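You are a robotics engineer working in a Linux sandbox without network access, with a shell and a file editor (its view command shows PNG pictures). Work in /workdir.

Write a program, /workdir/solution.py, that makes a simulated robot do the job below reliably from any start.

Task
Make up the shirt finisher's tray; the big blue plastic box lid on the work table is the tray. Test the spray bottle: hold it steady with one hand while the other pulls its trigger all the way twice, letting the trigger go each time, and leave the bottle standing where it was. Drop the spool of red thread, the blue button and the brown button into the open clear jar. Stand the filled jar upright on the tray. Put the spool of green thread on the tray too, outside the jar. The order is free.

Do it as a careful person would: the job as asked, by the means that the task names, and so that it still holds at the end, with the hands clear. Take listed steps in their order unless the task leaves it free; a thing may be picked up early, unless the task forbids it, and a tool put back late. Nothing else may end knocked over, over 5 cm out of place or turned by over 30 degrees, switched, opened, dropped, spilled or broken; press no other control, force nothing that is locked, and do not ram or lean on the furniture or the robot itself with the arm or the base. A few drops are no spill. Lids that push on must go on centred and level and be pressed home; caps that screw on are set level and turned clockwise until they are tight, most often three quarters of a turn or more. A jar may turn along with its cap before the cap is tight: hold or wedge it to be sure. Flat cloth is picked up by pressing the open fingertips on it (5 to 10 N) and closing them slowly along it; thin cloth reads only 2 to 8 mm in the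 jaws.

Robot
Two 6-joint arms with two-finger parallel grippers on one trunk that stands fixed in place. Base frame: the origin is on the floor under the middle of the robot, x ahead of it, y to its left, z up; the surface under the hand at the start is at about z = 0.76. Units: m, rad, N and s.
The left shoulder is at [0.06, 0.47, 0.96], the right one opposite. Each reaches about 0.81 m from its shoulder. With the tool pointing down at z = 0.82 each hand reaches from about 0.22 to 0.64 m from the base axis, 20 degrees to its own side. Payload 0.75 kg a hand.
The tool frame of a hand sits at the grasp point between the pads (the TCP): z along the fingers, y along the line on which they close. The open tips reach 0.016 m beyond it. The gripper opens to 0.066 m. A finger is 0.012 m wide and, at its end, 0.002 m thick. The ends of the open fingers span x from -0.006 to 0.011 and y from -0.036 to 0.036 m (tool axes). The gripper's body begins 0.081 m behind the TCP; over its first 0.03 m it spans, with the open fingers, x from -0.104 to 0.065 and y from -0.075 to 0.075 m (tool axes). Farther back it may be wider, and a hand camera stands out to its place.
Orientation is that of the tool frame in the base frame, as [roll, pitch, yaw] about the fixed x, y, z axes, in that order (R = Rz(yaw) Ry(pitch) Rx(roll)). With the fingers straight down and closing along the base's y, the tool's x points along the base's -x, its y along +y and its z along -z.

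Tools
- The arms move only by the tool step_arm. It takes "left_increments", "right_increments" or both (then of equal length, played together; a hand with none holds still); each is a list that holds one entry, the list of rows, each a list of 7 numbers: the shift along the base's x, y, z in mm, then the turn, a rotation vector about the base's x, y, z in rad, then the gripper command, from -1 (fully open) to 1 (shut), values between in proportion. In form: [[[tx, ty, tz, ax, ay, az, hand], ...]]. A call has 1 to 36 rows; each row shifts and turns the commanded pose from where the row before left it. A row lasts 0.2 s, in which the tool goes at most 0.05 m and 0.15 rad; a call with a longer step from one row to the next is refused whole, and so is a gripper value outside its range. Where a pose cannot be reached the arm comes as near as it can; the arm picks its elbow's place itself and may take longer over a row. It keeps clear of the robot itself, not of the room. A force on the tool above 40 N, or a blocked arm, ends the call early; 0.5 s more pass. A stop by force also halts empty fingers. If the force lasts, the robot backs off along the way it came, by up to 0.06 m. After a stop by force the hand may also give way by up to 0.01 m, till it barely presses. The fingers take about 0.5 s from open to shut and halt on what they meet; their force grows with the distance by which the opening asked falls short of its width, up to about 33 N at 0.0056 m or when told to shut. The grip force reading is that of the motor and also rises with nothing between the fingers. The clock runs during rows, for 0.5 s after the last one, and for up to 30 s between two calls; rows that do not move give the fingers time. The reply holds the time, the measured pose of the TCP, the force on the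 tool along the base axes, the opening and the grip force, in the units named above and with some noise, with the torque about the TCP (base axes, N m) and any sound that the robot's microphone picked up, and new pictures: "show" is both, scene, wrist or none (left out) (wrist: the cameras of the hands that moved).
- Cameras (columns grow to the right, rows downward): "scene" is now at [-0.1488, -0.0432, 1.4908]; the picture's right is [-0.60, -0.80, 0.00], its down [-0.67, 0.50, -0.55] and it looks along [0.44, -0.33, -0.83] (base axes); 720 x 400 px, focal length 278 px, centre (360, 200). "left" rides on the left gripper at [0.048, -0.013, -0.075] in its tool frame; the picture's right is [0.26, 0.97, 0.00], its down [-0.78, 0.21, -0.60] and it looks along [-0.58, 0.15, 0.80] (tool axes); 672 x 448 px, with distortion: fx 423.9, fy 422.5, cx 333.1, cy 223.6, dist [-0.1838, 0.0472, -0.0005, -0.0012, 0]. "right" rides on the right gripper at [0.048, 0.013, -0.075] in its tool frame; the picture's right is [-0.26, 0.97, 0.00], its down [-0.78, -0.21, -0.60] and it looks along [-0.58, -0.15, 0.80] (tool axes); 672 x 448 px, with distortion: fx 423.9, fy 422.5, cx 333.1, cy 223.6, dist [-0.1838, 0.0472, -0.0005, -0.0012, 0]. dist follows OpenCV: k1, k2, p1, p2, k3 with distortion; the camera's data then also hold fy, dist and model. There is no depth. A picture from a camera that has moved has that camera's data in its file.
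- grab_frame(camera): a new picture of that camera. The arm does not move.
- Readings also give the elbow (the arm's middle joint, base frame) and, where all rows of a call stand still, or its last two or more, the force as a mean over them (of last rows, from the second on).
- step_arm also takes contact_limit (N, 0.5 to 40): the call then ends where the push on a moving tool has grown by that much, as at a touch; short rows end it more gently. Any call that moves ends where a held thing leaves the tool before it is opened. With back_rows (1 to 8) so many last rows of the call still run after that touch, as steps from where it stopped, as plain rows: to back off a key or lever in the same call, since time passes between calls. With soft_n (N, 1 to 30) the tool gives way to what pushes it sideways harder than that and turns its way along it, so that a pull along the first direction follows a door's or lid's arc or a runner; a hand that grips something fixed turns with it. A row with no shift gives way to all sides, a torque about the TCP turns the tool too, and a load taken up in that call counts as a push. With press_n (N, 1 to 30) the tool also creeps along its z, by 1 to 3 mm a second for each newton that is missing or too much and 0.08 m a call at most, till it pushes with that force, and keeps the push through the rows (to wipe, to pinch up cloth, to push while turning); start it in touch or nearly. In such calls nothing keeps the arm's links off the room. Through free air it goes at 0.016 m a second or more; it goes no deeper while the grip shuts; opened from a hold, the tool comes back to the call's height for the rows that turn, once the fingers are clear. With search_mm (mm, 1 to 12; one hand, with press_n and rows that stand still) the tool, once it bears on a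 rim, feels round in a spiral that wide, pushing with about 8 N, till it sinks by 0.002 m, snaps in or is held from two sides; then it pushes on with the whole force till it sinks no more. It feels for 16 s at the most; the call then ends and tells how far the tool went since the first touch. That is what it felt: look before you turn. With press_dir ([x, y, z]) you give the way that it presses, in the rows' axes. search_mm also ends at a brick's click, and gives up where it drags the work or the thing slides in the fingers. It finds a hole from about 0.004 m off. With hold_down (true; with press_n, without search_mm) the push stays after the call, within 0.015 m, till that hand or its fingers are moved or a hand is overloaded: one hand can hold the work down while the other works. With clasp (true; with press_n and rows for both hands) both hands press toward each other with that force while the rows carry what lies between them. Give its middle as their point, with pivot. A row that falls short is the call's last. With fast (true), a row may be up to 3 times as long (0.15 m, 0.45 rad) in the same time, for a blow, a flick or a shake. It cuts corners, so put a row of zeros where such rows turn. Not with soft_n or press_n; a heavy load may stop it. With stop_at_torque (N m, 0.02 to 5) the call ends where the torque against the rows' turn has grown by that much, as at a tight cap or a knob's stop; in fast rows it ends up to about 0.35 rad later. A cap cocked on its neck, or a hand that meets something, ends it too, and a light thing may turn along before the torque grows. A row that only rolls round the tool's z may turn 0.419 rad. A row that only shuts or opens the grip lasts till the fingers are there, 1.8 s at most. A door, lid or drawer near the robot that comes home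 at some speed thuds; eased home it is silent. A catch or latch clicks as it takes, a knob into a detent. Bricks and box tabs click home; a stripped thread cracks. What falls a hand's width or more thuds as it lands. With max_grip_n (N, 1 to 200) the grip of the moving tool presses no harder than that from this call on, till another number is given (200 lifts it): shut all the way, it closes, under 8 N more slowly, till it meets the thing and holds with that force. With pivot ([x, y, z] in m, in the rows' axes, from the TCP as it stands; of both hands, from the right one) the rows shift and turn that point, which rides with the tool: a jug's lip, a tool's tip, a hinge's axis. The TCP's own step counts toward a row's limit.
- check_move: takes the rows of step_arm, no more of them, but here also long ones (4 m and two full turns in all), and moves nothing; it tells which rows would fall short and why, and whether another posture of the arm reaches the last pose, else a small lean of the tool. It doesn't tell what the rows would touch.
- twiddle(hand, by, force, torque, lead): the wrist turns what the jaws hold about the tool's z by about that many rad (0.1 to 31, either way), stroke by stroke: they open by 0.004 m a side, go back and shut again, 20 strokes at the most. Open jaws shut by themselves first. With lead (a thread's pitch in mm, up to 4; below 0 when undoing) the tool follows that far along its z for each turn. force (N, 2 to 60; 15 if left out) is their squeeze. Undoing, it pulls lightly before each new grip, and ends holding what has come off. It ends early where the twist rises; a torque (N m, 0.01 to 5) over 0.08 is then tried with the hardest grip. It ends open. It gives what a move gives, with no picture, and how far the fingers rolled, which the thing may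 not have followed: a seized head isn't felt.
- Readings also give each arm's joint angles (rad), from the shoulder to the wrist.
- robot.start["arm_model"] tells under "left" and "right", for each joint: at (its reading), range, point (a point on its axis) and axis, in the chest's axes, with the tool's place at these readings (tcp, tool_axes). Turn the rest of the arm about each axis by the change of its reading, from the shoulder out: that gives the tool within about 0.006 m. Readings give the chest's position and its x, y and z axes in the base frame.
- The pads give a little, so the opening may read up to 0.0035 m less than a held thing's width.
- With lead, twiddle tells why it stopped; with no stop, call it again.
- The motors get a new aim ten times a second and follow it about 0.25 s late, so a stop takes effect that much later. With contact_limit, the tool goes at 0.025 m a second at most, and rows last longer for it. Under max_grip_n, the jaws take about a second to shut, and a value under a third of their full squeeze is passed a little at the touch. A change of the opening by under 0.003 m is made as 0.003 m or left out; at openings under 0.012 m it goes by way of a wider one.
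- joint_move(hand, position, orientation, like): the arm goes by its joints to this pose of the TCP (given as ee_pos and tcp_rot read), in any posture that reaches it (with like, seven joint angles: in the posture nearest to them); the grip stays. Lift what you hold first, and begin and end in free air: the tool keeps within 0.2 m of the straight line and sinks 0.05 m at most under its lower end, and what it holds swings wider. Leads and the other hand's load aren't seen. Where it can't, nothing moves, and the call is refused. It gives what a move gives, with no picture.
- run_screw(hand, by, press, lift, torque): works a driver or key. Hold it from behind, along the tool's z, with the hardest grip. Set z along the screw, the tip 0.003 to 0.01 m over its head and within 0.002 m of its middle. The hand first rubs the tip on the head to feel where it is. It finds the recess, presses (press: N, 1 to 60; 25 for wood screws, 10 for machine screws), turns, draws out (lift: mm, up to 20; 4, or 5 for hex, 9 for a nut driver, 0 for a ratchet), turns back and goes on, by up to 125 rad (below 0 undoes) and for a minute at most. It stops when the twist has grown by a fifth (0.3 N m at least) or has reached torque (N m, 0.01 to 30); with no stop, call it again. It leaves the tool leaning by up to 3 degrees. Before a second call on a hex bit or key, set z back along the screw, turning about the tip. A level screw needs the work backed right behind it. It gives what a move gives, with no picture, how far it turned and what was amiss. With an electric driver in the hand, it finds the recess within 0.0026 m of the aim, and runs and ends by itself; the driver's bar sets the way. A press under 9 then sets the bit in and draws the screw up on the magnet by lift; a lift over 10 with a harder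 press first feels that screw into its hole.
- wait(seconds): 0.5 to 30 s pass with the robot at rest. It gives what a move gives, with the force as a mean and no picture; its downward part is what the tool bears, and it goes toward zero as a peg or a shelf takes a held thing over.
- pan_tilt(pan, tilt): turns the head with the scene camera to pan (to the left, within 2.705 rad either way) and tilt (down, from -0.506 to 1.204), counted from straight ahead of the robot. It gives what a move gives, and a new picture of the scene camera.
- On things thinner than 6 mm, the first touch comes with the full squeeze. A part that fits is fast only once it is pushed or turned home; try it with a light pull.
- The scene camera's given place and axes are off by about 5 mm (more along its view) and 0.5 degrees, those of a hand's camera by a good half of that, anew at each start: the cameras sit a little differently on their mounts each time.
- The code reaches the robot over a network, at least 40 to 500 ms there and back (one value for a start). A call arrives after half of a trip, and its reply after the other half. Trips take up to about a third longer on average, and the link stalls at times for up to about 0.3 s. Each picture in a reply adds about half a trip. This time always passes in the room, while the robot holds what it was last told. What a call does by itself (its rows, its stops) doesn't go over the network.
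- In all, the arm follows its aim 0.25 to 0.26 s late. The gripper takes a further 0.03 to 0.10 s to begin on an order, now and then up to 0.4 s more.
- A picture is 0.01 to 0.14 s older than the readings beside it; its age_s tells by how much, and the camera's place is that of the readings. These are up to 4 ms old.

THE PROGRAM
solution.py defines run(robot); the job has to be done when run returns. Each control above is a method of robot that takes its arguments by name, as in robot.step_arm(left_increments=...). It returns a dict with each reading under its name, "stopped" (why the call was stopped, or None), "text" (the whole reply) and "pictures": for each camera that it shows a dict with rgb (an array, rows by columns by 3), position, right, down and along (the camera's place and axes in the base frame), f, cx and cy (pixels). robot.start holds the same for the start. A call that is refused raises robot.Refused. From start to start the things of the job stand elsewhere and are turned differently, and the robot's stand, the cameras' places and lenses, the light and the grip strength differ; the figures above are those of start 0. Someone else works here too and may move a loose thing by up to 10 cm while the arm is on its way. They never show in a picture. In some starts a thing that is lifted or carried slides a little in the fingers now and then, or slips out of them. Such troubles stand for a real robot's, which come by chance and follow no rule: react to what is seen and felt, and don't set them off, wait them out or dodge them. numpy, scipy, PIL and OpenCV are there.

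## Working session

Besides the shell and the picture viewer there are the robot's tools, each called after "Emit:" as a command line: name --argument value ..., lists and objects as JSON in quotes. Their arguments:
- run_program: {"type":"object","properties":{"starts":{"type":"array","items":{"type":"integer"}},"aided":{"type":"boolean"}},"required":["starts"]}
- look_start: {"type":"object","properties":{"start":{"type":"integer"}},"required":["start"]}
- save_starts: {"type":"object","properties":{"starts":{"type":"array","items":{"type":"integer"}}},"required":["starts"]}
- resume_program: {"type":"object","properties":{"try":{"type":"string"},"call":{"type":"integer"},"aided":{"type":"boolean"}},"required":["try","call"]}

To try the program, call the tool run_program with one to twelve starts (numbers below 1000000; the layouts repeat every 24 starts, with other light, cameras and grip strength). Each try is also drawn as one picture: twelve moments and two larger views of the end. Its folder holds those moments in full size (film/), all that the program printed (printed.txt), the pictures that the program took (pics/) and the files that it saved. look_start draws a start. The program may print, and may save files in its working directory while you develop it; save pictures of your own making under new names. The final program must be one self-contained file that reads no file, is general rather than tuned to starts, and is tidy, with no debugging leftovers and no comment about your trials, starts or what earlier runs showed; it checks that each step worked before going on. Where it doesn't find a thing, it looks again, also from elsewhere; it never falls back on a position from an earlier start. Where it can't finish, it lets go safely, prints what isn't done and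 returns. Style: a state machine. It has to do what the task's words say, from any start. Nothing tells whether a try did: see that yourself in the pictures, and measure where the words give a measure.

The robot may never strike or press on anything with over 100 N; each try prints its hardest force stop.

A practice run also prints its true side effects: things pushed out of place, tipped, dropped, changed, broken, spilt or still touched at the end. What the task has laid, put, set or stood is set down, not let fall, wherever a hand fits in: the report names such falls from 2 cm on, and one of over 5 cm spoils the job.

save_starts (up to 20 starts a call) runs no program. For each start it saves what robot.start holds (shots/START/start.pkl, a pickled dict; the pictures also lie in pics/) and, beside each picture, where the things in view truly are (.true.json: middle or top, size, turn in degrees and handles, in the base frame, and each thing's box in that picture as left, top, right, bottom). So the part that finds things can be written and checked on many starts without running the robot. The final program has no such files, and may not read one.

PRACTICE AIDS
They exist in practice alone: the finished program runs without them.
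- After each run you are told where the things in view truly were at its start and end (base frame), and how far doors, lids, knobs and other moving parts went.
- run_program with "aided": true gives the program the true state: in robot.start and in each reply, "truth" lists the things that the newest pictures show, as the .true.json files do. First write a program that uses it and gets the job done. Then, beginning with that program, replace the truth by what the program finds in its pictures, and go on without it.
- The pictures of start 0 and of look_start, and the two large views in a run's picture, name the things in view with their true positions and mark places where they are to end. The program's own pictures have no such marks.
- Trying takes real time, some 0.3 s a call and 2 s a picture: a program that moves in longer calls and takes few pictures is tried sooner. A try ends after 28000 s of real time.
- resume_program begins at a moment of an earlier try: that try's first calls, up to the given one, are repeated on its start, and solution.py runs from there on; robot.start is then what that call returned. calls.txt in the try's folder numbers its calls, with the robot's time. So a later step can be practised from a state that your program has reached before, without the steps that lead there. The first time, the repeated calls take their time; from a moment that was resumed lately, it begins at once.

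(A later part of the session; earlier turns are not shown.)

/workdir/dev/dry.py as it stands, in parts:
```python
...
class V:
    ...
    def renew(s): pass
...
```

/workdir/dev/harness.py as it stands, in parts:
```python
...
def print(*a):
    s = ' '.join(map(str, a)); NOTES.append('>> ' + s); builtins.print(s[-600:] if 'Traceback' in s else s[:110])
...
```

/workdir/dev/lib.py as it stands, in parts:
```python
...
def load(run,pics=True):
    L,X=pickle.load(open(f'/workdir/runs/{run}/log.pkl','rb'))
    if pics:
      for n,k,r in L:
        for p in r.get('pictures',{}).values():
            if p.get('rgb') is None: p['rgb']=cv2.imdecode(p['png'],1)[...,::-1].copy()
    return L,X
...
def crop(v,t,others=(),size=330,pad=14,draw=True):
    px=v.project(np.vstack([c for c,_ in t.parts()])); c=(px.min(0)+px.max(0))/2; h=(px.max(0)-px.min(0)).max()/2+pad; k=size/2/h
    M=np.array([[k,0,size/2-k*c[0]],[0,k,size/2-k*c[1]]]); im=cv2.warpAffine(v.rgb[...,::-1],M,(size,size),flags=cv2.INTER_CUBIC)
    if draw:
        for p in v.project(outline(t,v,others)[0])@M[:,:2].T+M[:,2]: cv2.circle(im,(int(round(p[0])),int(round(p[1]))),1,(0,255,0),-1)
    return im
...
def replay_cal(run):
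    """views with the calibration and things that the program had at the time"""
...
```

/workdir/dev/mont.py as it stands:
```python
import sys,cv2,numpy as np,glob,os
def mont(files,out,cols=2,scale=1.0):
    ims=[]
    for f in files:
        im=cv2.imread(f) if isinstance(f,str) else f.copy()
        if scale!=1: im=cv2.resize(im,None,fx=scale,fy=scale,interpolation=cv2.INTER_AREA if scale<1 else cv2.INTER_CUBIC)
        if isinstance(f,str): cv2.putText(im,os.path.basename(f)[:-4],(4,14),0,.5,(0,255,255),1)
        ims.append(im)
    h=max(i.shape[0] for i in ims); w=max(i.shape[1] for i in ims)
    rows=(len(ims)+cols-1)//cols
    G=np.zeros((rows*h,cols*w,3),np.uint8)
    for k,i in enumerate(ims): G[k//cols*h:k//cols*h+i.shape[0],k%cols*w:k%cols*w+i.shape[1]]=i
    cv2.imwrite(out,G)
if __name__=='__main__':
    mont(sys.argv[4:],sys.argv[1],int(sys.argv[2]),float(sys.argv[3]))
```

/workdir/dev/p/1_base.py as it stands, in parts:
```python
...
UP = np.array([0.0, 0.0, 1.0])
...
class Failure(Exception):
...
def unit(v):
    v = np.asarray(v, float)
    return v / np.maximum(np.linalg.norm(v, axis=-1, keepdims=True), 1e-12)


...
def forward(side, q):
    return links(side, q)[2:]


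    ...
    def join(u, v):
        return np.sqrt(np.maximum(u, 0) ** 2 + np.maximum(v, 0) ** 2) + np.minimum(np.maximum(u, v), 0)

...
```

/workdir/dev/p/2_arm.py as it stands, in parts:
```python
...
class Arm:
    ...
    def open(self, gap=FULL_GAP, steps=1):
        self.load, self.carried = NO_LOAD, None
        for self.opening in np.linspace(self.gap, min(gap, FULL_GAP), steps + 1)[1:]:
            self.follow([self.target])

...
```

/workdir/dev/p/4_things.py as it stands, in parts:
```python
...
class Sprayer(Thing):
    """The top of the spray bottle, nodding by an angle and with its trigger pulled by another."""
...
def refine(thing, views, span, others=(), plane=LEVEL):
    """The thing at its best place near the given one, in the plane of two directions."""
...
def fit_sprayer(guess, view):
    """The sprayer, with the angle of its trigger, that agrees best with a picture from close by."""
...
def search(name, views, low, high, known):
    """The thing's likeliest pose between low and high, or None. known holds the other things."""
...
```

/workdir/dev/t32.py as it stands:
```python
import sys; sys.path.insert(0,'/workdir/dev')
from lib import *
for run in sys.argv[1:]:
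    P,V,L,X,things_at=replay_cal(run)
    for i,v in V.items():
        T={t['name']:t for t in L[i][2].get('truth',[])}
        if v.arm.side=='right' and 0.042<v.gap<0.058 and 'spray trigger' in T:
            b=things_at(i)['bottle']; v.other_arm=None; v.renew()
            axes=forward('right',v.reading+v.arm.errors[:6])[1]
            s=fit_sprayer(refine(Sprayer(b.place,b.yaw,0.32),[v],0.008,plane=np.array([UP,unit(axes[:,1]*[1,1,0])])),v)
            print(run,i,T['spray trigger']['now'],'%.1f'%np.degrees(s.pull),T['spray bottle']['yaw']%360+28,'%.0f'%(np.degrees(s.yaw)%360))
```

Emit:
run_program --starts '[19,8,10,13,14,15,16,17]' --aided true

```text
start 19: the program ran to its end; ended at 717 s after 352 calls; force stops 0; side effects: none; picture: runs/016_start19/film.png
truly, at the start (base frame, m): spray bottle middle [0.41, -0.26, 0.86], turned -180.0 degrees; spray trigger middle [0.375, -0.279, 0.967], turned to -0.0 degrees (shut 0.0, open 20.0); thread spool middle [0.304, -0.409, 0.781], turned -119.0 degrees; pin jar middle [0.393, -0.465, 0.826], turned -132.0 degrees; button middle [0.309, -0.523, 0.762], turned 59.0 degrees; button middle [0.313, -0.468, 0.762], turned 8.0 degrees; box lid middle [0.6, -0.34, 0.772], turned -90.0 degrees; thread spool middle [0.319, -0.312, 0.781], turned 84.0 degrees; spray head middle [0.398, -0.264, 0.892], turned 180.0 degrees; iron heat dial middle [0.307, 0.307, 0.853], turned to 0.0 degrees (shut 0.0, open 270.0); iron middle [0.3, 0.305, 0.867], turned -166.0 degrees
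truly, at the end (base frame, m): spray bottle middle [0.411, -0.261, 0.86], turned -180.0 degrees; spray trigger middle [0.375, -0.28, 0.967], turned to -0.0 degrees (shut 0.0, open 20.0); thread spool middle [0.545, -0.316, 0.809], turned -87.0 degrees; pin jar middle [0.539, -0.309, 0.845], turned -116.0 degrees; button middle [0.536, -0.308, 0.785], turned 125.0 degrees; button middle [0.551, -0.324, 0.785], turned 38.0 degrees; box lid middle [0.6, -0.34, 0.772], turned -90.0 degrees; thread spool middle [0.527, -0.428, 0.801], turned 39.0 degrees; spray head middle [0.399, -0.265, 0.892], turned -180.0 degrees; iron heat dial middle [0.307, 0.307, 0.853], turned to 0.0 degrees (shut 0.0, open 270.0); iron middle [0.3, 0.305, 0.867], turned -166.0 degrees
truly, parts that move: spray trigger turns from 0 (shut) to 20 (open) degrees: -0 at the start, -0 to 20 on the way, -0 at the end; iron heat dial turns from 0 (shut) to 270 (open) degrees: 0 at the start, 0 to 0 on the way, 0 at the end
The job is done.
cpu 59

start 8: the program ran to its end; ended at 682 s after 341 calls; force stops 0; side effects: none; picture: runs/016_start8/film.png
truly, at the start (base frame, m): spray bottle middle [0.41, -0.06, 0.86], turned 180.0 degrees; spray trigger middle [0.375, -0.079, 0.967], turned to -0.0 degrees (shut 0.0, open 20.0); thread spool middle [0.276, -0.098, 0.781], turned -141.0 degrees; pin jar middle [0.37, -0.192, 0.826], turned 52.0 degrees; button middle [0.249, -0.059, 0.762], turned -172.0 degrees; button middle [0.246, -0.281, 0.762], turned -2.0 degrees; box lid middle [0.607, -0.152, 0.772], turned 92.0 degrees; thread spool middle [0.27, -0.013, 0.781], turned -166.0 degrees; spray head middle [0.398, -0.064, 0.892], turned 180.0 degrees;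 cloth offcut middle [0.249, 0.147, 0.761], its own corners [[0.234, 0.176, 0.76], [0.227, 0.093, 0.76], [0.269, 0.107, 0.761], [0.264, 0.207, 0.761]], 100% lying open; folded white shirt middle [0.417, 0.289, 0.795], its own corners (two of the hem, then the upper outer ends) [[0.585, 0.317, 0.792], [0.581, 0.262, 0.793], [0.52, 0.307, 0.791], [0.516, 0.264, 0.796]], the middle of its top edge [0.607, 0.287, 0.789], 26% lying open; stiff black shirt middle [0.445, 0.278, 0.766], turned -89.0 degrees
truly, at the end (base frame, m): spray bottle middle [0.408, -0.067, 0.86], turned -175.0 degrees; spray trigger middle [0.374, -0.089, 0.967], turned to -0.0 degrees (shut 0.0, open 20.0); thread spool middle [0.533, -0.068, 0.809], turned 98.0 degrees; pin jar middle [0.538, -0.065, 0.845], turned -55.0 degrees; button middle [0.553, -0.064, 0.785], turned 72.0 degrees; box lid middle [0.607, -0.152, 0.772], turned 92.0 degrees; thread spool middle [0.526, -0.183, 0.801], turned -138.0 degrees; iron heat dial middle [0.307, 0.507, 0.853], turned to 0.0 degrees (shut 0.0, open 270.0); iron middle [0.3, 0.505, 0.867], turned -166.0 degrees; folded white shirt middle [0.417, 0.289, 0.795], its own corners (two of the hem, then the upper outer ends) [[0.585, 0.317, 0.792], [0.581, 0.262, 0.793], [0.52, 0.307, 0.791], [0.516, 0.264, 0.796]], the middle of its top edge [0.607, 0.287, 0.789], 26% lying open; stiff black shirt middle [0.458, 0.31, 0.779], turned -87.0 degrees; hang tag middle [0.516, 0.304, 0.803], its own corners [[0.55, 0.269, 0.8], [0.528, 0.351, 0.8], [0.483, 0.339, 0.803], [0.505, 0.257, 0.803]], 100% lying open
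truly, parts that move: spray trigger turns from 0 (shut) to 20 (open) degrees: -0 at the start, -0 to 20 on the way, -0 at the end; iron heat dial turns from 0 (shut) to 270 (open) degrees: 0 at the start, 0 to 0 on the way, 0 at the end
green spool: it is no longer where it was
The job is done.
cpu 61

start 10: the program ran to its end; ended at 922 s after 393 calls; force stops 0; side effects: none; picture: runs/016_start10/film.png
truly, at the start (base frame, m): spray bottle middle [0.41, -0.11, 0.86], turned 180.0 degrees; spray trigger middle [0.375, -0.129, 0.967], turned to -0.0 degrees (shut 0.0, open 20.0); thread spool middle [0.334, -0.026, 0.781], turned -34.0 degrees; pin jar middle [0.33, -0.241, 0.826], turned -128.0 degrees; button middle [0.315, -0.351, 0.762], turned 80.0 degrees; button middle [0.287, -0.327, 0.762], turned 1.0 degrees; box lid middle [0.6, -0.19, 0.772], turned -90.0 degrees; thread spool middle [0.392, -0.041, 0.781], turned -15.0 degrees; spray head middle [0.398, -0.114, 0.892], turned 180.0 degrees; iron heat dial middle [0.307, 0.457, 0.853], turned to 0.0 degrees (shut 0.0, open 270.0); iron middle [0.3, 0.455, 0.867], turned -166.0 degrees
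truly, at the end (base frame, m): spray bottle middle [0.408, -0.111, 0.86], turned 178.0 degrees; spray trigger middle [0.372, -0.128, 0.967], turned to -0.0 degrees (shut 0.0, open 20.0); thread spool middle [0.531, -0.167, 0.807], turned 153.0 degrees; pin jar middle [0.543, -0.162, 0.845], turned 157.0 degrees; button middle [0.555, -0.171, 0.785], turned -131.0 degrees; box lid middle [0.6, -0.19, 0.772], turned -90.0 degrees; thread spool middle [0.523, -0.275, 0.801], turned -15.0 degrees; iron heat dial middle [0.307, 0.457, 0.853], turned to 0.0 degrees (shut 0.0, open 270.0); iron middle [0.3, 0.455, 0.867], turned -166.0 degrees; spray head middle [0.396, -0.115, 0.892], turned 178.0 degrees; folded white shirt middle [0.417, 0.239, 0.795], its own corners (two of the hem, then the upper outer ends) [[0.585, 0.267, 0.792], [0.581, 0.212, 0.793], [0.52, 0.257, 0.791], [0.516, 0.214, 0.796]], the middle of its top edge [0.607, 0.237, 0.789], 26% lying open
truly, parts that move: spray trigger turns from 0 (shut) to 20 (open) degrees: -0 at the start, -0 to 20 on the way, -0 at the end; iron heat dial turns from 0 (shut) to 270 (open) degrees: 0 at the start, 0 to 0 on the way, 0 at the end
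brown button: it is no longer where it was
spray test: it has slipped out of the fingers
The job is done.
cpu 58

start 13: the program ran to its end; ended at 640 s after 303 calls; force stops 0; side effects: none; picture: runs/016_start13/film.png
truly, at the start (base frame, m): spray bottle middle [0.41, -0.06, 0.86], turned -180.0 degrees; spray trigger middle [0.375, -0.079, 0.967], turned to -0.0 degrees (shut 0.0, open 20.0); thread spool middle [0.246, -0.071, 0.781], turned 163.0 degrees; pin jar middle [0.399, -0.215, 0.826], turned 144.0 degrees; button middle [0.304, -0.211, 0.762], turned 29.0 degrees; button middle [0.364, -0.339, 0.762], turned 42.0 degrees; box lid middle [0.6, -0.14, 0.772], turned -90.0 degrees; thread spool middle [0.258, 0.005, 0.781], turned -172.0 degrees; spray head middle [0.398, -0.064, 0.892], turned 180.0 degrees; iron heat dial middle [0.307, 0.507, 0.853], turned to 0.0 degrees (shut 0.0, open 270.0); iron middle [0.3, 0.505, 0.867], turned -166.0 degrees; folded white shirt middle [0.417, 0.29, 0.795], its own corners (two of the hem, then the upper outer ends) [[0.584, 0.317, 0.792], [0.581, 0.262, 0.793], [0.52, 0.307, 0.791], [0.516, 0.264, 0.796]], the middle of its top edge [0.606, 0.287, 0.789], 26% lying open; hang tag middle [0.516, 0.304, 0.803], its own corners [[0.55, 0.269, 0.8], [0.528, 0.351, 0.8], [0.483, 0.339, 0.803], [0.505, 0.257, 0.803]], 100% lying open; stiff black shirt middle [0.458, 0.31, 0.779], turned -87.0 degrees; stiff black shirt middle [0.445, 0.278, 0.766], turned -89.0 degrees; tag string middle [0.541, 0.247, 0.802]
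truly, at the end (base frame, m): spray bottle middle [0.408, -0.053, 0.86], turned -179.0 degrees; spray trigger middle [0.373, -0.073, 0.967], turned to -0.0 degrees (shut 0.0, open 20.0); thread spool middle [0.536, -0.11, 0.808], turned 137.0 degrees; pin jar middle [0.538, -0.112, 0.845], turned 144.0 degrees; button middle [0.555, -0.123, 0.785], turned 8.0 degrees; box lid middle [0.6, -0.14, 0.772], turned -90.0 degrees; thread spool middle [0.525, -0.226, 0.801], turned 126.0 degrees; iron heat dial middle [0.307, 0.507, 0.853], turned to 0.0 degrees (shut 0.0, open 270.0); iron middle [0.3, 0.505, 0.867], turned -166.0 degrees; folded white shirt middle [0.417, 0.29, 0.795], its own corners (two of the hem, then the upper outer ends) [[0.584, 0.317, 0.792], [0.581, 0.262, 0.793], [0.52, 0.307, 0.791], [0.516, 0.264, 0.796]], the middle of its top edge [0.606, 0.287, 0.789], 26% lying open; stiff black shirt middle [0.458, 0.31, 0.779], turned -87.0 degrees; hang tag middle [0.516, 0.304, 0.803], its own corners [[0.55, 0.269, 0.8], [0.528, 0.351, 0.8], [0.483, 0.339, 0.803], [0.505, 0.257, 0.803]], 100% lying open; stiff black shirt middle [0.445, 0.278, 0.766], turned -89.0 degrees
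truly, parts that move: spray trigger turns from 0 (shut) to 20 (open) degrees: -0 at the start, -0 to 20 on the way, -0 at the end; iron heat dial turns from 0 (shut) to 270 (open) degrees: 0 at the start, 0 to 0 on the way, 0 at the end
The job is done.
cpu 61

start 14: the program ran to its end; ended at 684 s after 308 calls; force stops 0; side effects: none; picture: runs/016_start14/film.png
truly, at the start (base frame, m): spray bottle middle [0.41, -0.06, 0.86], turned 180.0 degrees; spray trigger middle [0.375, -0.079, 0.967], turned to -0.0 degrees (shut 0.0, open 20.0); thread spool middle [0.294, -0.056, 0.781], turned -137.0 degrees; pin jar middle [0.396, -0.174, 0.826], turned -139.0 degrees; button middle [0.265, -0.122, 0.762], turned -97.0 degrees; button middle [0.278, -0.265, 0.762], turned 151.0 degrees; box lid middle [0.6, -0.14, 0.772], turned -90.0 degrees; thread spool middle [0.377, 0.01, 0.781], turned 164.0 degrees; spray head middle [0.398, -0.064, 0.892], turned 180.0 degrees; cloth offcut middle [0.249, 0.147, 0.761], its own corners [[0.234, 0.176, 0.76], [0.227, 0.093, 0.76], [0.269, 0.107, 0.761], [0.264, 0.207, 0.761]], 100% lying open; folded white shirt middle [0.417, 0.289, 0.795], its own corners (two of the hem, then the upper outer ends) [[0.585, 0.317, 0.792], [0.581, 0.262, 0.793], [0.52, 0.307, 0.791], [0.516, 0.264, 0.796]], the middle of its top edge [0.607, 0.287, 0.789], 26% lying open; stiff black shirt middle [0.445, 0.278, 0.766], turned -89.0 degrees; tag string middle [0.541, 0.247, 0.802]; stiff black shirt middle [0.458, 0.31, 0.779], turned -87.0 degrees; hang tag middle [0.516, 0.304, 0.803], its own corners [[0.55, 0.269, 0.8], [0.528, 0.351, 0.8], [0.483, 0.339, 0.803], [0.505, 0.257, 0.803]], 100% lying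 open
truly, at the end (base frame, m): spray bottle middle [0.415, -0.06, 0.86], turned -180.0 degrees; spray trigger middle [0.38, -0.078, 0.967], turned to -0.0 degrees (shut 0.0, open 20.0); thread spool middle [0.53, -0.113, 0.807], turned 124.0 degrees; pin jar middle [0.537, -0.11, 0.845], turned 128.0 degrees; button middle [0.546, -0.106, 0.785], turned 62.0 degrees; button middle [0.543, -0.089, 0.79], turned 119.0 degrees; box lid middle [0.6, -0.14, 0.772], turned -90.0 degrees; thread spool middle [0.524, -0.226, 0.801], turned 149.0 degrees; iron heat dial middle [0.307, 0.507, 0.853], turned to 0.0 degrees (shut 0.0, open 270.0); iron middle [0.3, 0.505, 0.867], turned -166.0 degrees; folded white shirt middle [0.417, 0.289, 0.795], its own corners (two of the hem, then the upper outer ends) [[0.585, 0.317, 0.792], [0.581, 0.262, 0.793], [0.52, 0.307, 0.791], [0.516, 0.264, 0.796]], the middle of its top edge [0.607, 0.287, 0.789], 26% lying open; stiff black shirt middle [0.458, 0.31, 0.779], turned -87.0 degrees; hang tag middle [0.516, 0.304, 0.803], its own corners [[0.55, 0.269, 0.8], [0.528, 0.351, 0.8], [0.483, 0.339, 0.803], [0.505, 0.257, 0.803]], 100% lying open; stiff black shirt middle [0.445, 0.278, 0.766], turned -89.0 degrees
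truly, parts that move: spray trigger turns from 0 (shut) to 20 (open) degrees: -0 at the start, -0 to 20 on the way, -0 at the end; iron heat dial turns from 0 (shut) to 270 (open) degrees: 0 at the start, 0 to 0 on the way, 0 at the end
The job is done.
cpu 60

start 15: the program ran to its end; ended at 1013 s after 449 calls; force stops 0; side effects: none; picture: runs/016_start15/film.png
truly, at the start (base frame, m): spray bottle middle [0.41, -0.06, 0.86], turned -180.0 degrees; spray trigger middle [0.375, -0.079, 0.967], turned to -0.0 degrees (shut 0.0, open 20.0); thread spool middle [0.311, -0.234, 0.781], turned 50.0 degrees; pin jar middle [0.4, -0.19, 0.826], turned -90.0 degrees; button middle [0.29, -0.117, 0.762], turned 142.0 degrees; button middle [0.244, -0.214, 0.762], turned 8.0 degrees; box lid middle [0.6, -0.14, 0.772], turned -90.0 degrees; thread spool middle [0.321, -0.005, 0.781], turned 169.0 degrees; spray head middle [0.398, -0.064, 0.892], turned 180.0 degrees; cloth offcut middle [0.249, 0.147, 0.761], its own corners [[0.234, 0.176, 0.76], [0.227, 0.093, 0.76], [0.269, 0.107, 0.761], [0.264, 0.207, 0.761]], 100% lying open; folded white shirt middle [0.417, 0.29, 0.795], its own corners (two of the hem, then the upper outer ends) [[0.584, 0.317, 0.792], [0.581, 0.262, 0.793], [0.52, 0.307, 0.791], [0.516, 0.264, 0.796]], the middle of its top edge [0.606, 0.287, 0.789], 26% lying open; stiff black shirt middle [0.445, 0.278, 0.766], turned -89.0 degrees; tag string middle [0.541, 0.247, 0.802]; stiff black shirt middle [0.458, 0.31, 0.779], turned -87.0 degrees
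truly, at the end (base frame, m): spray bottle middle [0.41, -0.073, 0.86], turned -171.0 degrees; spray trigger middle [0.378, -0.097, 0.967], turned to -0.0 degrees (shut 0.0, open 20.0); thread spool middle [0.528, -0.121, 0.808], turned -47.0 degrees; pin jar middle [0.539, -0.11, 0.845], turned -165.0 degrees; button middle [0.536, -0.119, 0.785], turned 52.0 degrees; button middle [0.546, -0.092, 0.785], turned -60.0 degrees; box lid middle [0.6, -0.14, 0.772], turned -90.0 degrees; thread spool middle [0.52, -0.226, 0.801], turned 154.0 degrees; iron heat dial middle [0.307, 0.507, 0.853], turned to 0.0 degrees (shut 0.0, open 270.0); iron middle [0.3, 0.505, 0.867], turned -166.0 degrees; folded white shirt middle [0.417, 0.29, 0.795], its own corners (two of the hem, then the upper outer ends) [[0.584, 0.317, 0.792], [0.581, 0.262, 0.793], [0.52, 0.307, 0.791], [0.516, 0.264, 0.796]], the middle of its top edge [0.606, 0.287, 0.789], 26% lying open; stiff black shirt middle [0.458, 0.31, 0.779], turned -87.0 degrees; hang tag middle [0.516, 0.304, 0.803], its own corners [[0.55, 0.269, 0.8], [0.528, 0.351, 0.8], [0.483, 0.339, 0.803], [0.505, 0.257, 0.803]], 100% lying open; stiff black shirt middle [0.445, 0.278, 0.766], turned -89.0 degrees
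truly, parts that move: spray trigger turns from 0 (shut) to 20 (open) degrees: -0 at the start, -0 to 20 on the way, -0 at the end; iron heat dial turns from 0 (shut) to 270 (open) degrees: 0 at the start, 0 to 0 on the way, 0 at the end
spray test: the trigger went only 18 degrees
spray test: the trigger went only 18 degrees
The job is done.
cpu 65

start 16: the program ran to its end; ended at 606 s after 306 calls; force stops 0; side effects: none; picture: runs/016_start16/film.png
truly, at the start (base frame, m): spray bottle middle [0.41, -0.06, 0.86], turned 180.0 degrees; spray trigger middle [0.375, -0.079, 0.967], turned to -0.0 degrees (shut 0.0, open 20.0); thread spool middle [0.31, -0.074, 0.781], turned -81.0 degrees; pin jar middle [0.356, -0.211, 0.826], turned -169.0 degrees; button middle [0.281, -0.259, 0.762], turned 76.0 degrees; button middle [0.261, -0.191, 0.762], turned 1.0 degrees; box lid middle [0.6, -0.14, 0.772], turned -90.0 degrees; thread spool middle [0.342, 0.017, 0.781], turned -17.0 degrees; spray head middle [0.398, -0.064, 0.892], turned 180.0 degrees; cloth offcut middle [0.249, 0.147, 0.761], its own corners [[0.234, 0.176, 0.76], [0.227, 0.093, 0.76], [0.269, 0.107, 0.761], [0.264, 0.207, 0.761]], 100% lying open; folded white shirt middle [0.417, 0.289, 0.795], its own corners (two of the hem, then the upper outer ends) [[0.585, 0.317, 0.792], [0.581, 0.262, 0.793], [0.52, 0.307, 0.791], [0.516, 0.264, 0.796]], the middle of its top edge [0.607, 0.287, 0.789], 26% lying open; stiff black shirt middle [0.445, 0.278, 0.766], turned -89.0 degrees; tag string middle [0.541, 0.247, 0.802]; stiff black shirt middle [0.458, 0.31, 0.779], turned -87.0 degrees; hang tag middle [0.516, 0.304, 0.803], its own corners [[0.55, 0.269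, 0.8], [0.528, 0.351, 0.8], [0.483, 0.339, 0.803], [0.505, 0.257, 0.803]], 100% lying open
truly, at the end (base frame, m): spray bottle middle [0.415, -0.059, 0.86], turned -176.0 degrees; spray trigger middle [0.381, -0.081, 0.967], turned to -0.0 degrees (shut 0.0, open 20.0); thread spool middle [0.538, -0.183, 0.805], turned -102.0 degrees; pin jar middle [0.533, -0.17, 0.845], turned -135.0 degrees; button middle [0.547, -0.156, 0.785], turned 59.0 degrees; button middle [0.524, -0.157, 0.785], turned -134.0 degrees; box lid middle [0.6, -0.14, 0.772], turned -90.0 degrees; thread spool middle [0.524, -0.279, 0.801], turned -17.0 degrees; iron heat dial middle [0.307, 0.507, 0.853], turned to 0.0 degrees (shut 0.0, open 270.0); iron middle [0.3, 0.505, 0.867], turned -166.0 degrees; folded white shirt middle [0.417, 0.289, 0.795], its own corners (two of the hem, then the upper outer ends) [[0.585, 0.317, 0.792], [0.581, 0.262, 0.793], [0.52, 0.307, 0.791], [0.516, 0.264, 0.796]], the middle of its top edge [0.607, 0.287, 0.789], 26% lying open; stiff black shirt middle [0.458, 0.31, 0.779], turned -87.0 degrees; hang tag middle [0.516, 0.304, 0.803], its own corners [[0.55, 0.269, 0.8], [0.528, 0.351, 0.8], [0.483, 0.339, 0.803], [0.505, 0.257, 0.803]], 100% lying open; stiff black shirt middle [0.445, 0.278, 0.766], turned -89.0 degrees
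truly, parts that move: spray trigger turns from 0 (shut) to 20 (open) degrees: -0 at the start, -0 to 20 on the way, -0 at the end; iron heat dial turns from 0 (shut) to 270 (open) degrees: 0 at the start, 0 to 0 on the way, 0 at the end
The job is done.
cpu 45

start 17: the program ran to its end; ended at 712 s after 314 calls; force stops 0; side effects: none; picture: runs/016_start17/film.png
truly, at the start (base frame, m): spray bottle middle [0.41, -0.06, 0.86], turned -180.0 degrees; spray trigger middle [0.375, -0.079, 0.967], turned to -0.0 degrees (shut 0.0, open 20.0); thread spool middle [0.311, 0.032, 0.781], turned -28.0 degrees; pin jar middle [0.349, -0.309, 0.826], turned -147.0 degrees; button middle [0.416, -0.257, 0.762], turned 36.0 degrees; box lid middle [0.6, -0.14, 0.772], turned -90.0 degrees; thread spool middle [0.251, -0.009, 0.781], turned 17.0 degrees; spray head middle [0.398, -0.064, 0.892], turned 180.0 degrees; cloth offcut middle [0.249, 0.147, 0.761], its own corners [[0.234, 0.176, 0.76], [0.227, 0.093, 0.76], [0.269, 0.107, 0.761], [0.264, 0.207, 0.761]], 100% lying open; folded white shirt middle [0.417, 0.29, 0.795], its own corners (two of the hem, then the upper outer ends) [[0.584, 0.317, 0.792], [0.581, 0.262, 0.793], [0.52, 0.307, 0.791], [0.516, 0.264, 0.796]], the middle of its top edge [0.606, 0.287, 0.789], 26% lying open; stiff black shirt middle [0.445, 0.278, 0.766], turned -89.0 degrees; tag string middle [0.541, 0.247, 0.802]; stiff black shirt middle [0.458, 0.31, 0.779], turned -87.0 degrees; hang tag middle [0.516, 0.304, 0.803], its own corners [[0.55, 0.269, 0.8], [0.528, 0.351, 0.8], [0.483, 0.339, 0.803], [0.505, 0.257, 0.803]], 100% lying open
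truly, at the end (base frame, m): spray bottle middle [0.424, -0.059, 0.86], turned -170.0 degrees; spray trigger middle [0.393, -0.083, 0.967], turned to -0.0 degrees (shut 0.0, open 20.0); thread spool middle [0.546, -0.103, 0.798], turned 116.0 degrees; pin jar middle [0.542, -0.108, 0.845], turned 78.0 degrees; box lid middle [0.6, -0.14, 0.772], turned -90.0 degrees; thread spool middle [0.527, -0.226, 0.801], turned -28.0 degrees; iron middle [0.3, 0.505, 0.867], turned -166.0 degrees; folded white shirt middle [0.417, 0.29, 0.795], its own corners (two of the hem, then the upper outer ends) [[0.584, 0.317, 0.792], [0.581, 0.262, 0.793], [0.52, 0.307, 0.791], [0.516, 0.264, 0.796]], the middle of its top edge [0.606, 0.287, 0.789], 26% lying open; stiff black shirt middle [0.458, 0.31, 0.779], turned -87.0 degrees; hang tag middle [0.516, 0.304, 0.803], its own corners [[0.55, 0.269, 0.8], [0.528, 0.351, 0.8], [0.483, 0.339, 0.803], [0.505, 0.257, 0.803]], 100% lying open; stiff black shirt middle [0.445, 0.278, 0.766], turned -89.0 degrees
truly, parts that move: spray trigger turns from 0 (shut) to 20 (open) degrees: -0 at the start, -0 to 20 on the way, -0 at the end
The job is done.
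cpu 61
```

```bash
cd /workdir/dev; cat > pulls.py <<'E'
import sys,re,glob
for f in sorted(glob.glob('/workdir/runs/%s*/notes.txt'%sys.argv[1])):
    out=[]
    for l in open(f):
        if 'hold bottle' in l and 'None' not in l: out.append('|'+' '.join(l.split()[3:6]))
        m=re.search(r'open 30.0 gap (\S+) err \[(.*?)\].* G (\S*) \| ang (\S+) b (.*\]|None) (\S+) (\S+)',l)
        if m: out.append(f'[gap {m[1]} dx {m[2].split()[0]} G{m[3]} true {m[4]} y{m[6]} t{m[7]}')
        if ' pulled ' in l: out.append('seen '+l.split()[2]+']')
        if l.startswith('>> spray'): out.append('<'+l[15:50].strip()+'>')
    print(f.split('/')[-2],' '.join(out))
E
python3 pulls.py 016; sed -n '/hold bottle/,/slipped/p' ../runs/016_start10/notes.txt | cut -c1-170 | tail -22
```

```text
016_start10 |left -105 85 [gap 50.4 dx -1.9 G32.6 true 20.0 y-179.0 t2 seen 21.8] [gap 49.5 dx -1.9 G32.2 true 20.0 y-176.0 t3 <it has slipped out of the fingers> |left -105 85 [gap 49.9 dx -1.7 G33.1 true 20.0 y-166.0 t1 seen 21.4] |right 403 8
016_start13 |left -120 85 [gap 51.2 dx 2.3 G33.3 true 20.0 y179.0 t0 seen 21.6] [gap 51.2 dx -1.4 G32.8 true 20.0 y180.0 t1 seen 21.7]
016_start14 |left -120 85 [gap 50.9 dx -1.2 G32.1 true 20.0 y180.0 t1 seen 21.5] [gap 50.7 dx -2.5 G31.3 true 20.0 y180.0 t1 seen 21.8]
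016_start15 |left -120 85 [gap 51.2 dx 1.2 G23.8 true 19.1 y-176.0 t3 seen 20.1] [gap 50.9 dx 0.4 G27.6 true 20.0 y-176.0 t3 seen 18.3] <the trigger went only 18 degrees> |left -120 85 [gap 50.6 dx -1. G22.9 true 20.0 y-172.0 t5 seen 17.9] <the trigger went only 18 degrees> |left -105 85 [gap 48.6 dx -0.6 G25.2 true 20.0 y-171.0 t0 seen 20.0]
016_start16 |left -120 85 [gap 50.4 dx -1.6 G32.3 true 20.0 y-179.0 t1 seen 20.6] [gap 50.0 dx -2.8 G32.6 true 20.0 y-177.0 t1 seen 21.6]
016_start17 |left -120 85 [gap 50.2 dx -3. G31.9 true 20.0 y-178.0 t0 seen 21.2] [gap 48.1 dx -4.8 G31.1 true 20.0 y-169.0 t2 seen 22.3]
016_start19 |left -90 75 |left -90 75 |left -90 75 |left -90 65 |right 388 -8 |left -90 75 [gap 51.0 dx 1.1 G32.1 true 20.0 y-179.0 t0 seen 20.9] [gap 49.3 dx 0.4 G28.8 true 20.0 y-171.0 t0 seen 20.1] |right 400 -8
016_start8 |left -120 85 [gap 50.5 dx -1.4 G31.7 true 20.0 y-180.0 t0 seen 22.0] [gap 49.8 dx -3.1 G32.1 true 20.0 y-175.0 t1 seen 21.4]
355 pinch open 66.0 gap 66.0 err [-0.1  1.6 -0.3] rot [ 0. -0.  0.] F [2. 8. 3.] G 0.2 | ang -0.0 b [0.422, -0.107, 0.861] -165.0 1
355 pulled 21.4 yaw 219 nod 0.1
368 confirm tray r sh0.48 e1.90 c0.87 [0.4 0.4]
368 confirm bottle r sh0.95 e1.53 c0.68 [-0.4 -2.5]
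368 confirm jar r sh0.93 e1.02 c0.00 [0.4 0.8]
368 confirm green spool r sh1.00 e1.73 c0.30 [0.2 0.6]
368 hold bottle right 403 8 [ 0.79  0.42  0.95 -0.    1.63  0.03] 2.09
372 confirm bottle r sh0.50 e1.28 c0.40 [-0.2 -1.2]
372 confirm jar r sh0.86 e0.98 c0.00 [-0.5 -0.5]
375 confirm bottle r sh0.49 e1.35 c0.46 [0.4 0.4]
375 confirm jar r sh0.68 e1.00 c0.00 [ 0.  -0.2]
377 at err [-1.4  0.9 -0.4] F [0.9 2.7 5.9] gap 0.0601
378 shut err [-0.5  1.2 -1.3] F [1.9  2.73 7.06] gap 0.0341
380 inhand bottle [0.7 0.4 0. ] e0.59 c0.28 s0.77
380 inhand bottle [-12.7 -12.3  17.2] e0.30 c0.26 s0.59
383 at err [-1.   0.4 -0.5] F [12.36 12.05  8.09] gap 0.0341
391 confirm tray r sh0.43 e1.81 c0.88 [-0.4 -0.4]
391 confirm bottle r sh0.94 e1.71 c0.48 [0.8 0.4]
391 confirm jar r sh1.00 e0.94 c0.00 [0.6 0.6]
391 confirm green spool r sh1.00 e1.60 c0.36 [ 0.2 -0.2]
>> The job is done.
>> cpu 58
```

```bash
cd /workdir/dev; awk '/hold bottle/{f=1} f{print} /slipped/{exit}' ../runs/016_start10/notes.txt | grep -v confirm | cut -c1-165 | awk 'NR<4 || NR>17'; python3 - <<'E'
from lib import *
L,X=load('016_start10',False); last=None
for i,(n,k,r) in enumerate(L):
    if 235<i<310 and 'left_finger_gap' in r and r['left_finger_gap']!=last: last=r['left_finger_gap']; print(i,last,r['left_grasp_force'],end='; ')
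E
```

```text
229 hold bottle left -105 85 [-0.56  0.8   1.33 -1.65  1.28  2.13] 2.75
243 at err [0.7 0.6 1. ] F [ 0.   0.  -7.4] gap 0.066
244 shut err [ 1.3 -0.4  4.2] F [-5.94  4.42 -4.84] gap 0.0557
272 pinch open 66.0 gap 65.8 err [0.1 0.7 0.2] rot [-0. -0.  0.] F [ 7. -0.  3.] G 0.0 | ang -0.0 b [0.417, -0.11, 0.861] -178.0 3
273 pinch open 66.0 gap 65.8 err [ 1.2 -0.2 -0.9] rot [-0. -0.  0.] F [  7. -13.   3.] G 0.1 | ang -0.0 b [0.417, -0.11, 0.861] -178.0 3
273 pulled 21.8 yaw 207 nod 0.4
274 inhand sprayer [5.8 0.6 0.1] e1.01 c0.56 s0.98
278 at err [ 0.2  1.4 -0.4] F [-3.7 -2.8  3.6] gap 0.0658
279 inhand sprayer [6.5 0.7 0.2] e0.73 c0.44 s0.95
280 at err [-0.3  0.6 -0.1] F [-12.6  -7.6   3.1] gap 0.0658
282 pinch open 66.0 gap 66.0 err [-1.1 -1.   0.7] rot [ 0. -0.  1.] F [-6. -4.  0.] G 1.2 | ang 0.3 b [0.419, -0.111, 0.861] -177.0 2
283 pinch open 61.0 gap 60.9 err [-1.9  0.5  0.2] rot [ 0. -0.  1.] F [-8. 14. -5.] G 7.9 | ang 6.1 b [0.418, -0.111, 0.861] -177.0 2
284 pinch open 56.0 gap 57.2 err [-1.   0.9  0.2] rot [-0. -0.  1.] F [-8. 14. -6.] G 7.7 | ang 10.6 b [0.418, -0.111, 0.861] -177.0 3
285 pinch open 51.0 gap 53.0 err [-1.7  1.   0. ] rot [-0. -0.  1.] F [-8. 12. -4.] G 11.0 | ang 15.6 b [0.418, -0.111, 0.861] -176.0 3
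286 pinch open 46.0 gap 49.7 err [-1.9  1.9  0. ] rot [ 0. -0.  1.] F [-7. 10. -3.] G 21.5 | ang 20.0 b [0.418, -0.111, 0.861] -176.0 3
287 pinch open 41.0 gap 49.5 err [-1.9  2.   0. ] rot [ 0. -0.  1.] F [-6.  8. -3.] G 32.5 | ang 20.0 b [0.418, -0.111, 0.861] -176.0 3
288 pinch open 30.0 gap 49.5 err [-1.9  2.   0. ] rot [ 0. -0.  1.] F [-6.  8. -3.] G 32.2 | ang 20.0 b [0.418, -0.111, 0.861] -176.0 3
290 pinch open 55.0 gap 56.8 err [-1.2 -1.1  0.5] rot [ 0. -0.  1.] F [-5.  4. -0.] G 13.8 | ang 10.5 b [0.42, -0.109, 0.861] -176.0 3
291 pinch open 60.5 gap 61.8 err [-1.5 -1.6  0.6] rot [ 0. -0.  0.] F [  3. -12.   3.] G 5.4 | ang 4.4 b [0.421, -0.109, 0.861] -175.0 3
292 pinch open 66.0 gap 66.0 err [-1.8 -1.1  0.5] rot [ 0. -0.  0.] F [  7. -14.   4.] G 0.1 | ang -0.0 b [0.421, -0.109, 0.861] -175.0 3
298 pinch open 66.0 gap 66.0 err [-2.8 -0.4  0.4] rot [ 0. -1. -0.] F [-10.  -2.   1.] G 0.0 | ang -0.0 b [0.421, -0.109, 0.861] -175.0 2
299 pinch open 66.0 gap 66.0 err [13.6  2.3  0.7] rot [-1.  1.  3.] F [  6. -15.   4.] G 0.0 | ang -0.0 b [0.416, -0.11, 0.861] -176.0 3
>> spray test: it has slipped out of the fingers
236 0.066 0.1; 244 0.0557 24.9; 267 0.0559 25.3; 268 0.055 23.0; 280 0.0447 10.2; 281 0.035 22.3; 283 0.0348 21.7; 286 0.0345 21.4; 291 0.0337 25.9; 293 0.0332 23.9; 294 0.033 23.7; 299 0.0326 21.8; 301 0.0396 0.5; 302 0.0475 0.0; 303 0.0546 0.0; 307 0.0656 0.0; 
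```

```bash
cd /workdir/dev; awk '/hold bottle/{f=1} f{print} /went only/{exit}' ../runs/016_start15/notes.txt | grep -v confirm | cut -c1-165; python3 t32.py 016_start15
```

```text
228 hold bottle left -120 85 [-0.46  1.02  0.88 -1.47  1.61  1.91] 2.97
238 at err [-1.1 -0.9  0.3] F [-19.   17.1   5.4] gap 0.0659
239 shut err [-0.6 -1.3  0.4] F [-20.49  16.96   6.01] gap 0.0573
244 inhand sprayer [2.4 0.4 0.1] e1.24 c0.42 s0.99
249 at err [ 0.5  0.6 -0.7] F [-13.2  -6.1   4. ] gap 0.0659
250 inhand sprayer [2.4 0.4 0.9] e1.04 c0.39 s0.97
252 at err [-0.6  1.2 -0.1] F [-13.3  -7.    4.9] gap 0.0659
256 pinch open 66.0 gap 65.9 err [-0.6  1.   0.8] rot [-0. -0. -0.] F [-8.  2.  2.] G 1.0 | ang 2.2 b [0.412, -0.061, 0.86] 180.0 0
257 pinch open 61.0 gap 61.8 err [0.7 0.  0.6] rot [-0.  0. -1.] F [-11.  14.  -1.] G 5.9 | ang 7.1 b [0.412, -0.062, 0.86] -179.0 1
258 pinch open 56.0 gap 58.2 err [0.7 0.4 1.1] rot [-0.  0. -1.] F [-10.  13.  -1.] G 11.5 | ang 11.1 b [0.411, -0.062, 0.861] -178.0 1
259 pinch open 51.0 gap 55.0 err [ 0.6 -0.4  1.4] rot [ 0.  1. -1.] F [-8. 13.  1.] G 18.3 | ang 15.0 b [0.411, -0.063, 0.861] -177.0 2
260 pinch open 46.0 gap 51.2 err [ 1.2 -0.6  2.1] rot [ 0.  0. -2.] F [-10.  11.   4.] G 24.1 | ang 19.0 b [0.41, -0.064, 0.861] -176.0 3
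261 pinch open 41.0 gap 51.2 err [ 1.2 -0.6  2.1] rot [ 0.  0. -2.] F [-8.  7.  5.] G 24.9 | ang 19.0 b [0.41, -0.064, 0.861] -176.0 3
262 pinch open 30.0 gap 51.2 err [ 1.2 -0.6  2.1] rot [ 0.  0. -2.] F [-8.  7.  5.] G 23.8 | ang 19.1 b [0.41, -0.064, 0.861] -176.0 3
264 pinch open 56.1 gap 58.6 err [ 1.2 -3.   0.6] rot [ 0.  0. -2.] F [  2. -13.   8.] G 11.8 | ang 10.6 b [0.411, -0.063, 0.861] -176.0 3
265 pinch open 61.1 gap 62.7 err [ 2.5 -1.2 -0.6] rot [ 0.  0. -1.] F [  3. -12.   8.] G 7.5 | ang 4.7 b [0.41, -0.064, 0.861] -176.0 3
266 pinch open 66.0 gap 65.9 err [ 2.5 -1.1 -1.3] rot [ 0.  0. -1.] F [  8. -12.   6.] G 1.7 | ang 0.6 b [0.41, -0.064, 0.861] -177.0 2
271 pinch open 66.0 gap 65.6 err [-0.2 -0.7  0.2] rot [ 0. -0.  0.] F [ 9. -5.  2.] G 0.1 | ang -0.0 b [0.41, -0.063, 0.861] -177.0 3
272 pinch open 66.0 gap 65.6 err [0.9 0.2 0.1] rot [-0.  0.  1.] F [  8. -14.   3.] G 0.1 | ang -0.0 b [0.41, -0.063, 0.861] -177.0 3
272 pulled 20.1 yaw 210 nod 0.2
273 inhand sprayer [5.3 0.9 1.1] e0.89 c0.38 s1.00
282 at err [ 0.8 -0.4 -0.7] F [ 1.3  0.8 -8.9] gap 0.0656
283 inhand sprayer [4.7 0.8 1.8] e0.85 c0.43 s0.97
285 at err [0.  0.9 1. ] F [-12.5  -8.3   4.3] gap 0.0656
290 pinch open 66.0 gap 65.9 err [-1.   1.2  0.8] rot [-0. -0. -0.] F [-11.   8.   1.] G 1.4 | ang 1.4 b [0.41, -0.063, 0.861] -177.0 3
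291 pinch open 61.0 gap 62.4 err [ 0.6 -1.2  0.6] rot [-0.  0. -0.] F [-11.  14.  -1.] G 6.3 | ang 6.1 b [0.411, -0.063, 0.862] -176.0 3
292 pinch open 56.0 gap 57.6 err [ 0.9 -0.5  1.1] rot [-0.  0. -0.] F [-12.  14.  -1.] G 9.8 | ang 12.1 b [0.411, -0.063, 0.862] -176.0 3
293 pinch open 51.0 gap 53.4 err [ 0.6 -1.9  1.2] rot [ 0.  0. -0.] F [-12.  15.  -1.] G 14.4 | ang 17.1 b [0.412, -0.062, 0.862] -176.0 4
294 pinch open 46.0 gap 50.9 err [ 0.4 -0.9  1.3] rot [ 0.  0. -0.] F [-10.  11.  -0.] G 27.8 | ang 20.0 b [0.411, -0.063, 0.862] -176.0 3
295 pinch open 41.0 gap 50.9 err [ 0.4 -0.9  1.3] rot [ 0.  0. -0.] F [-11.  13.  -0.] G 28.0 | ang 20.0 b [0.411, -0.063, 0.862] -176.0 3
296 pinch open 30.0 gap 50.9 err [ 0.4 -0.9  1.3] rot [ 0.  0. -0.] F [-11.  13.  -0.] G 27.6 | ang 20.0 b [0.411, -0.063, 0.862] -176.0 3
298 pinch open 55.9 gap 57.9 err [ 2.  -2.9  0.8] rot [ 0.  0. -1.] F [-0. -9.  7.] G 10.1 | ang 11.6 b [0.413, -0.062, 0.862] -176.0 4
299 pinch open 61.0 gap 63.0 err [ 3.3 -3.1 -0.1] rot [ 0.  1. -1.] F [  3. -12.   7.] G 8.7 | ang 4.0 b [0.413, -0.062, 0.862] -176.0 4
300 pinch open 66.0 gap 65.9 err [ 4.1 -2.4 -1. ] rot [1. 0. 0.] F [  5. -10.   3.] G 0.0 | ang 0.8 b [0.412, -0.062, 0.862] -177.0 3
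303 pinch open 66.0 gap 65.9 err [-0.4 -1.1 -0.7] rot [0. 0. 0.] F [  8. -15.   5.] G 0.0 | ang -0.0 b [0.411, -0.063, 0.862] -177.0 4
304 pinch open 66.0 gap 65.9 err [-0.5 -0.8 -1.7] rot [ 1. -0. -0.] F [  9. -14.   3.] G 0.0 | ang -0.0 b [0.409, -0.063, 0.861] -177.0 2
304 pulled 18.3 yaw 212 nod 0.3
>> spray test: the trigger went only 18 degrees
016_start15 135 -0.0 6.9 208.0 208
016_start15 141 -0.0 6.9 208.0 208
016_start15 186 -0.0 6.9 208.0 209
016_start15 188 -0.0 6.9 208.0 209
016_start15 203 -0.0 6.9 208.0 208
016_start15 206 -0.0 6.9 208.0 208
016_start15 228 -0.0 16.7 208.0 209
016_start15 263 19.1 17.9 212.0 211
016_start15 297 20.0 18.4 212.0 212
016_start15 355 20.0 19.5 216.0 216
016_start15 419 20.0 20.2 217.0 220
```

```bash
cd /workdir/dev; grep -h -A12 "hold bottle left" ../runs/01[456]_*/notes.txt | grep " shut " | awk '{print $0}' | sed 's/.*err \[\(.*\)\] F.*gap/\1/' | awk '{printf "z%s g%s; ", $3, $4*1000}'; echo; python3 - <<'E'
from lib import *
ims=[]
for run,I in (('016_start15',(263,297,355,419)),):
    P,V,L,X,things_at=replay_cal(run)
    for i in I:
        v=V[i]; b=things_at(i)['bottle']; v.other_arm=None; v.renew(); axes=forward('right',v.reading+v.arm.errors[:6])[1]
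        s=fit_sprayer(refine(Sprayer(b.place,b.yaw,0.32),[v],0.008,plane=np.array([UP,unit(axes[:,1]*[1,1,0])])),v)
        im=crop(v,s,size=480); ims.append(np.clip(im*1.5,0,255).astype(np.uint8)); print(i,np.degrees(s.pull).round(1),((s.place-b.place)*1000).round(1),np.array(L[i][2]['truth'][0]['centre'])*1000-b.place*1000)
mont(ims,'m.png',4,1)
E
```

```text
z1.1 g56.1; z-0.8 g58; z-0.1 g58.1; z-2. g58.6; z1.1 g57.4; z-1.5 g58; z0.1 g34.2; z-0.5 g58.3; z0.2 g56.8; z1.2 g57.1; z2.4 g58.8; z-0.2 g56.7; z0.9 g56.4; z-0.4 g57.5; z4.2 g55.7; z-0.4 g56.1; z-1.8 g58.2; z0.5 g58; z0.4 g57.3; z-2.4 g58.6; z-1.6 g59.2; z-0.5 g57.2; z-0.1 g57.5; z0.9 g34.2; z-1.1 g58.3; z0.6 g56.7; 
263 17.9 [3.3 1.2 8.9] [ -0.1881  -3.2255 101.    ]
297 18.4 [7.6 2.5 5.2] [  0.8119  -2.2255 102.    ]
355 19.5 [3.4 1.4 6.1] [ -2.644   -7.4593 102.    ]
419 20.2 [ 1.4 -4.6  1.6] [  2.3397  -5.3722 101.    ]
```

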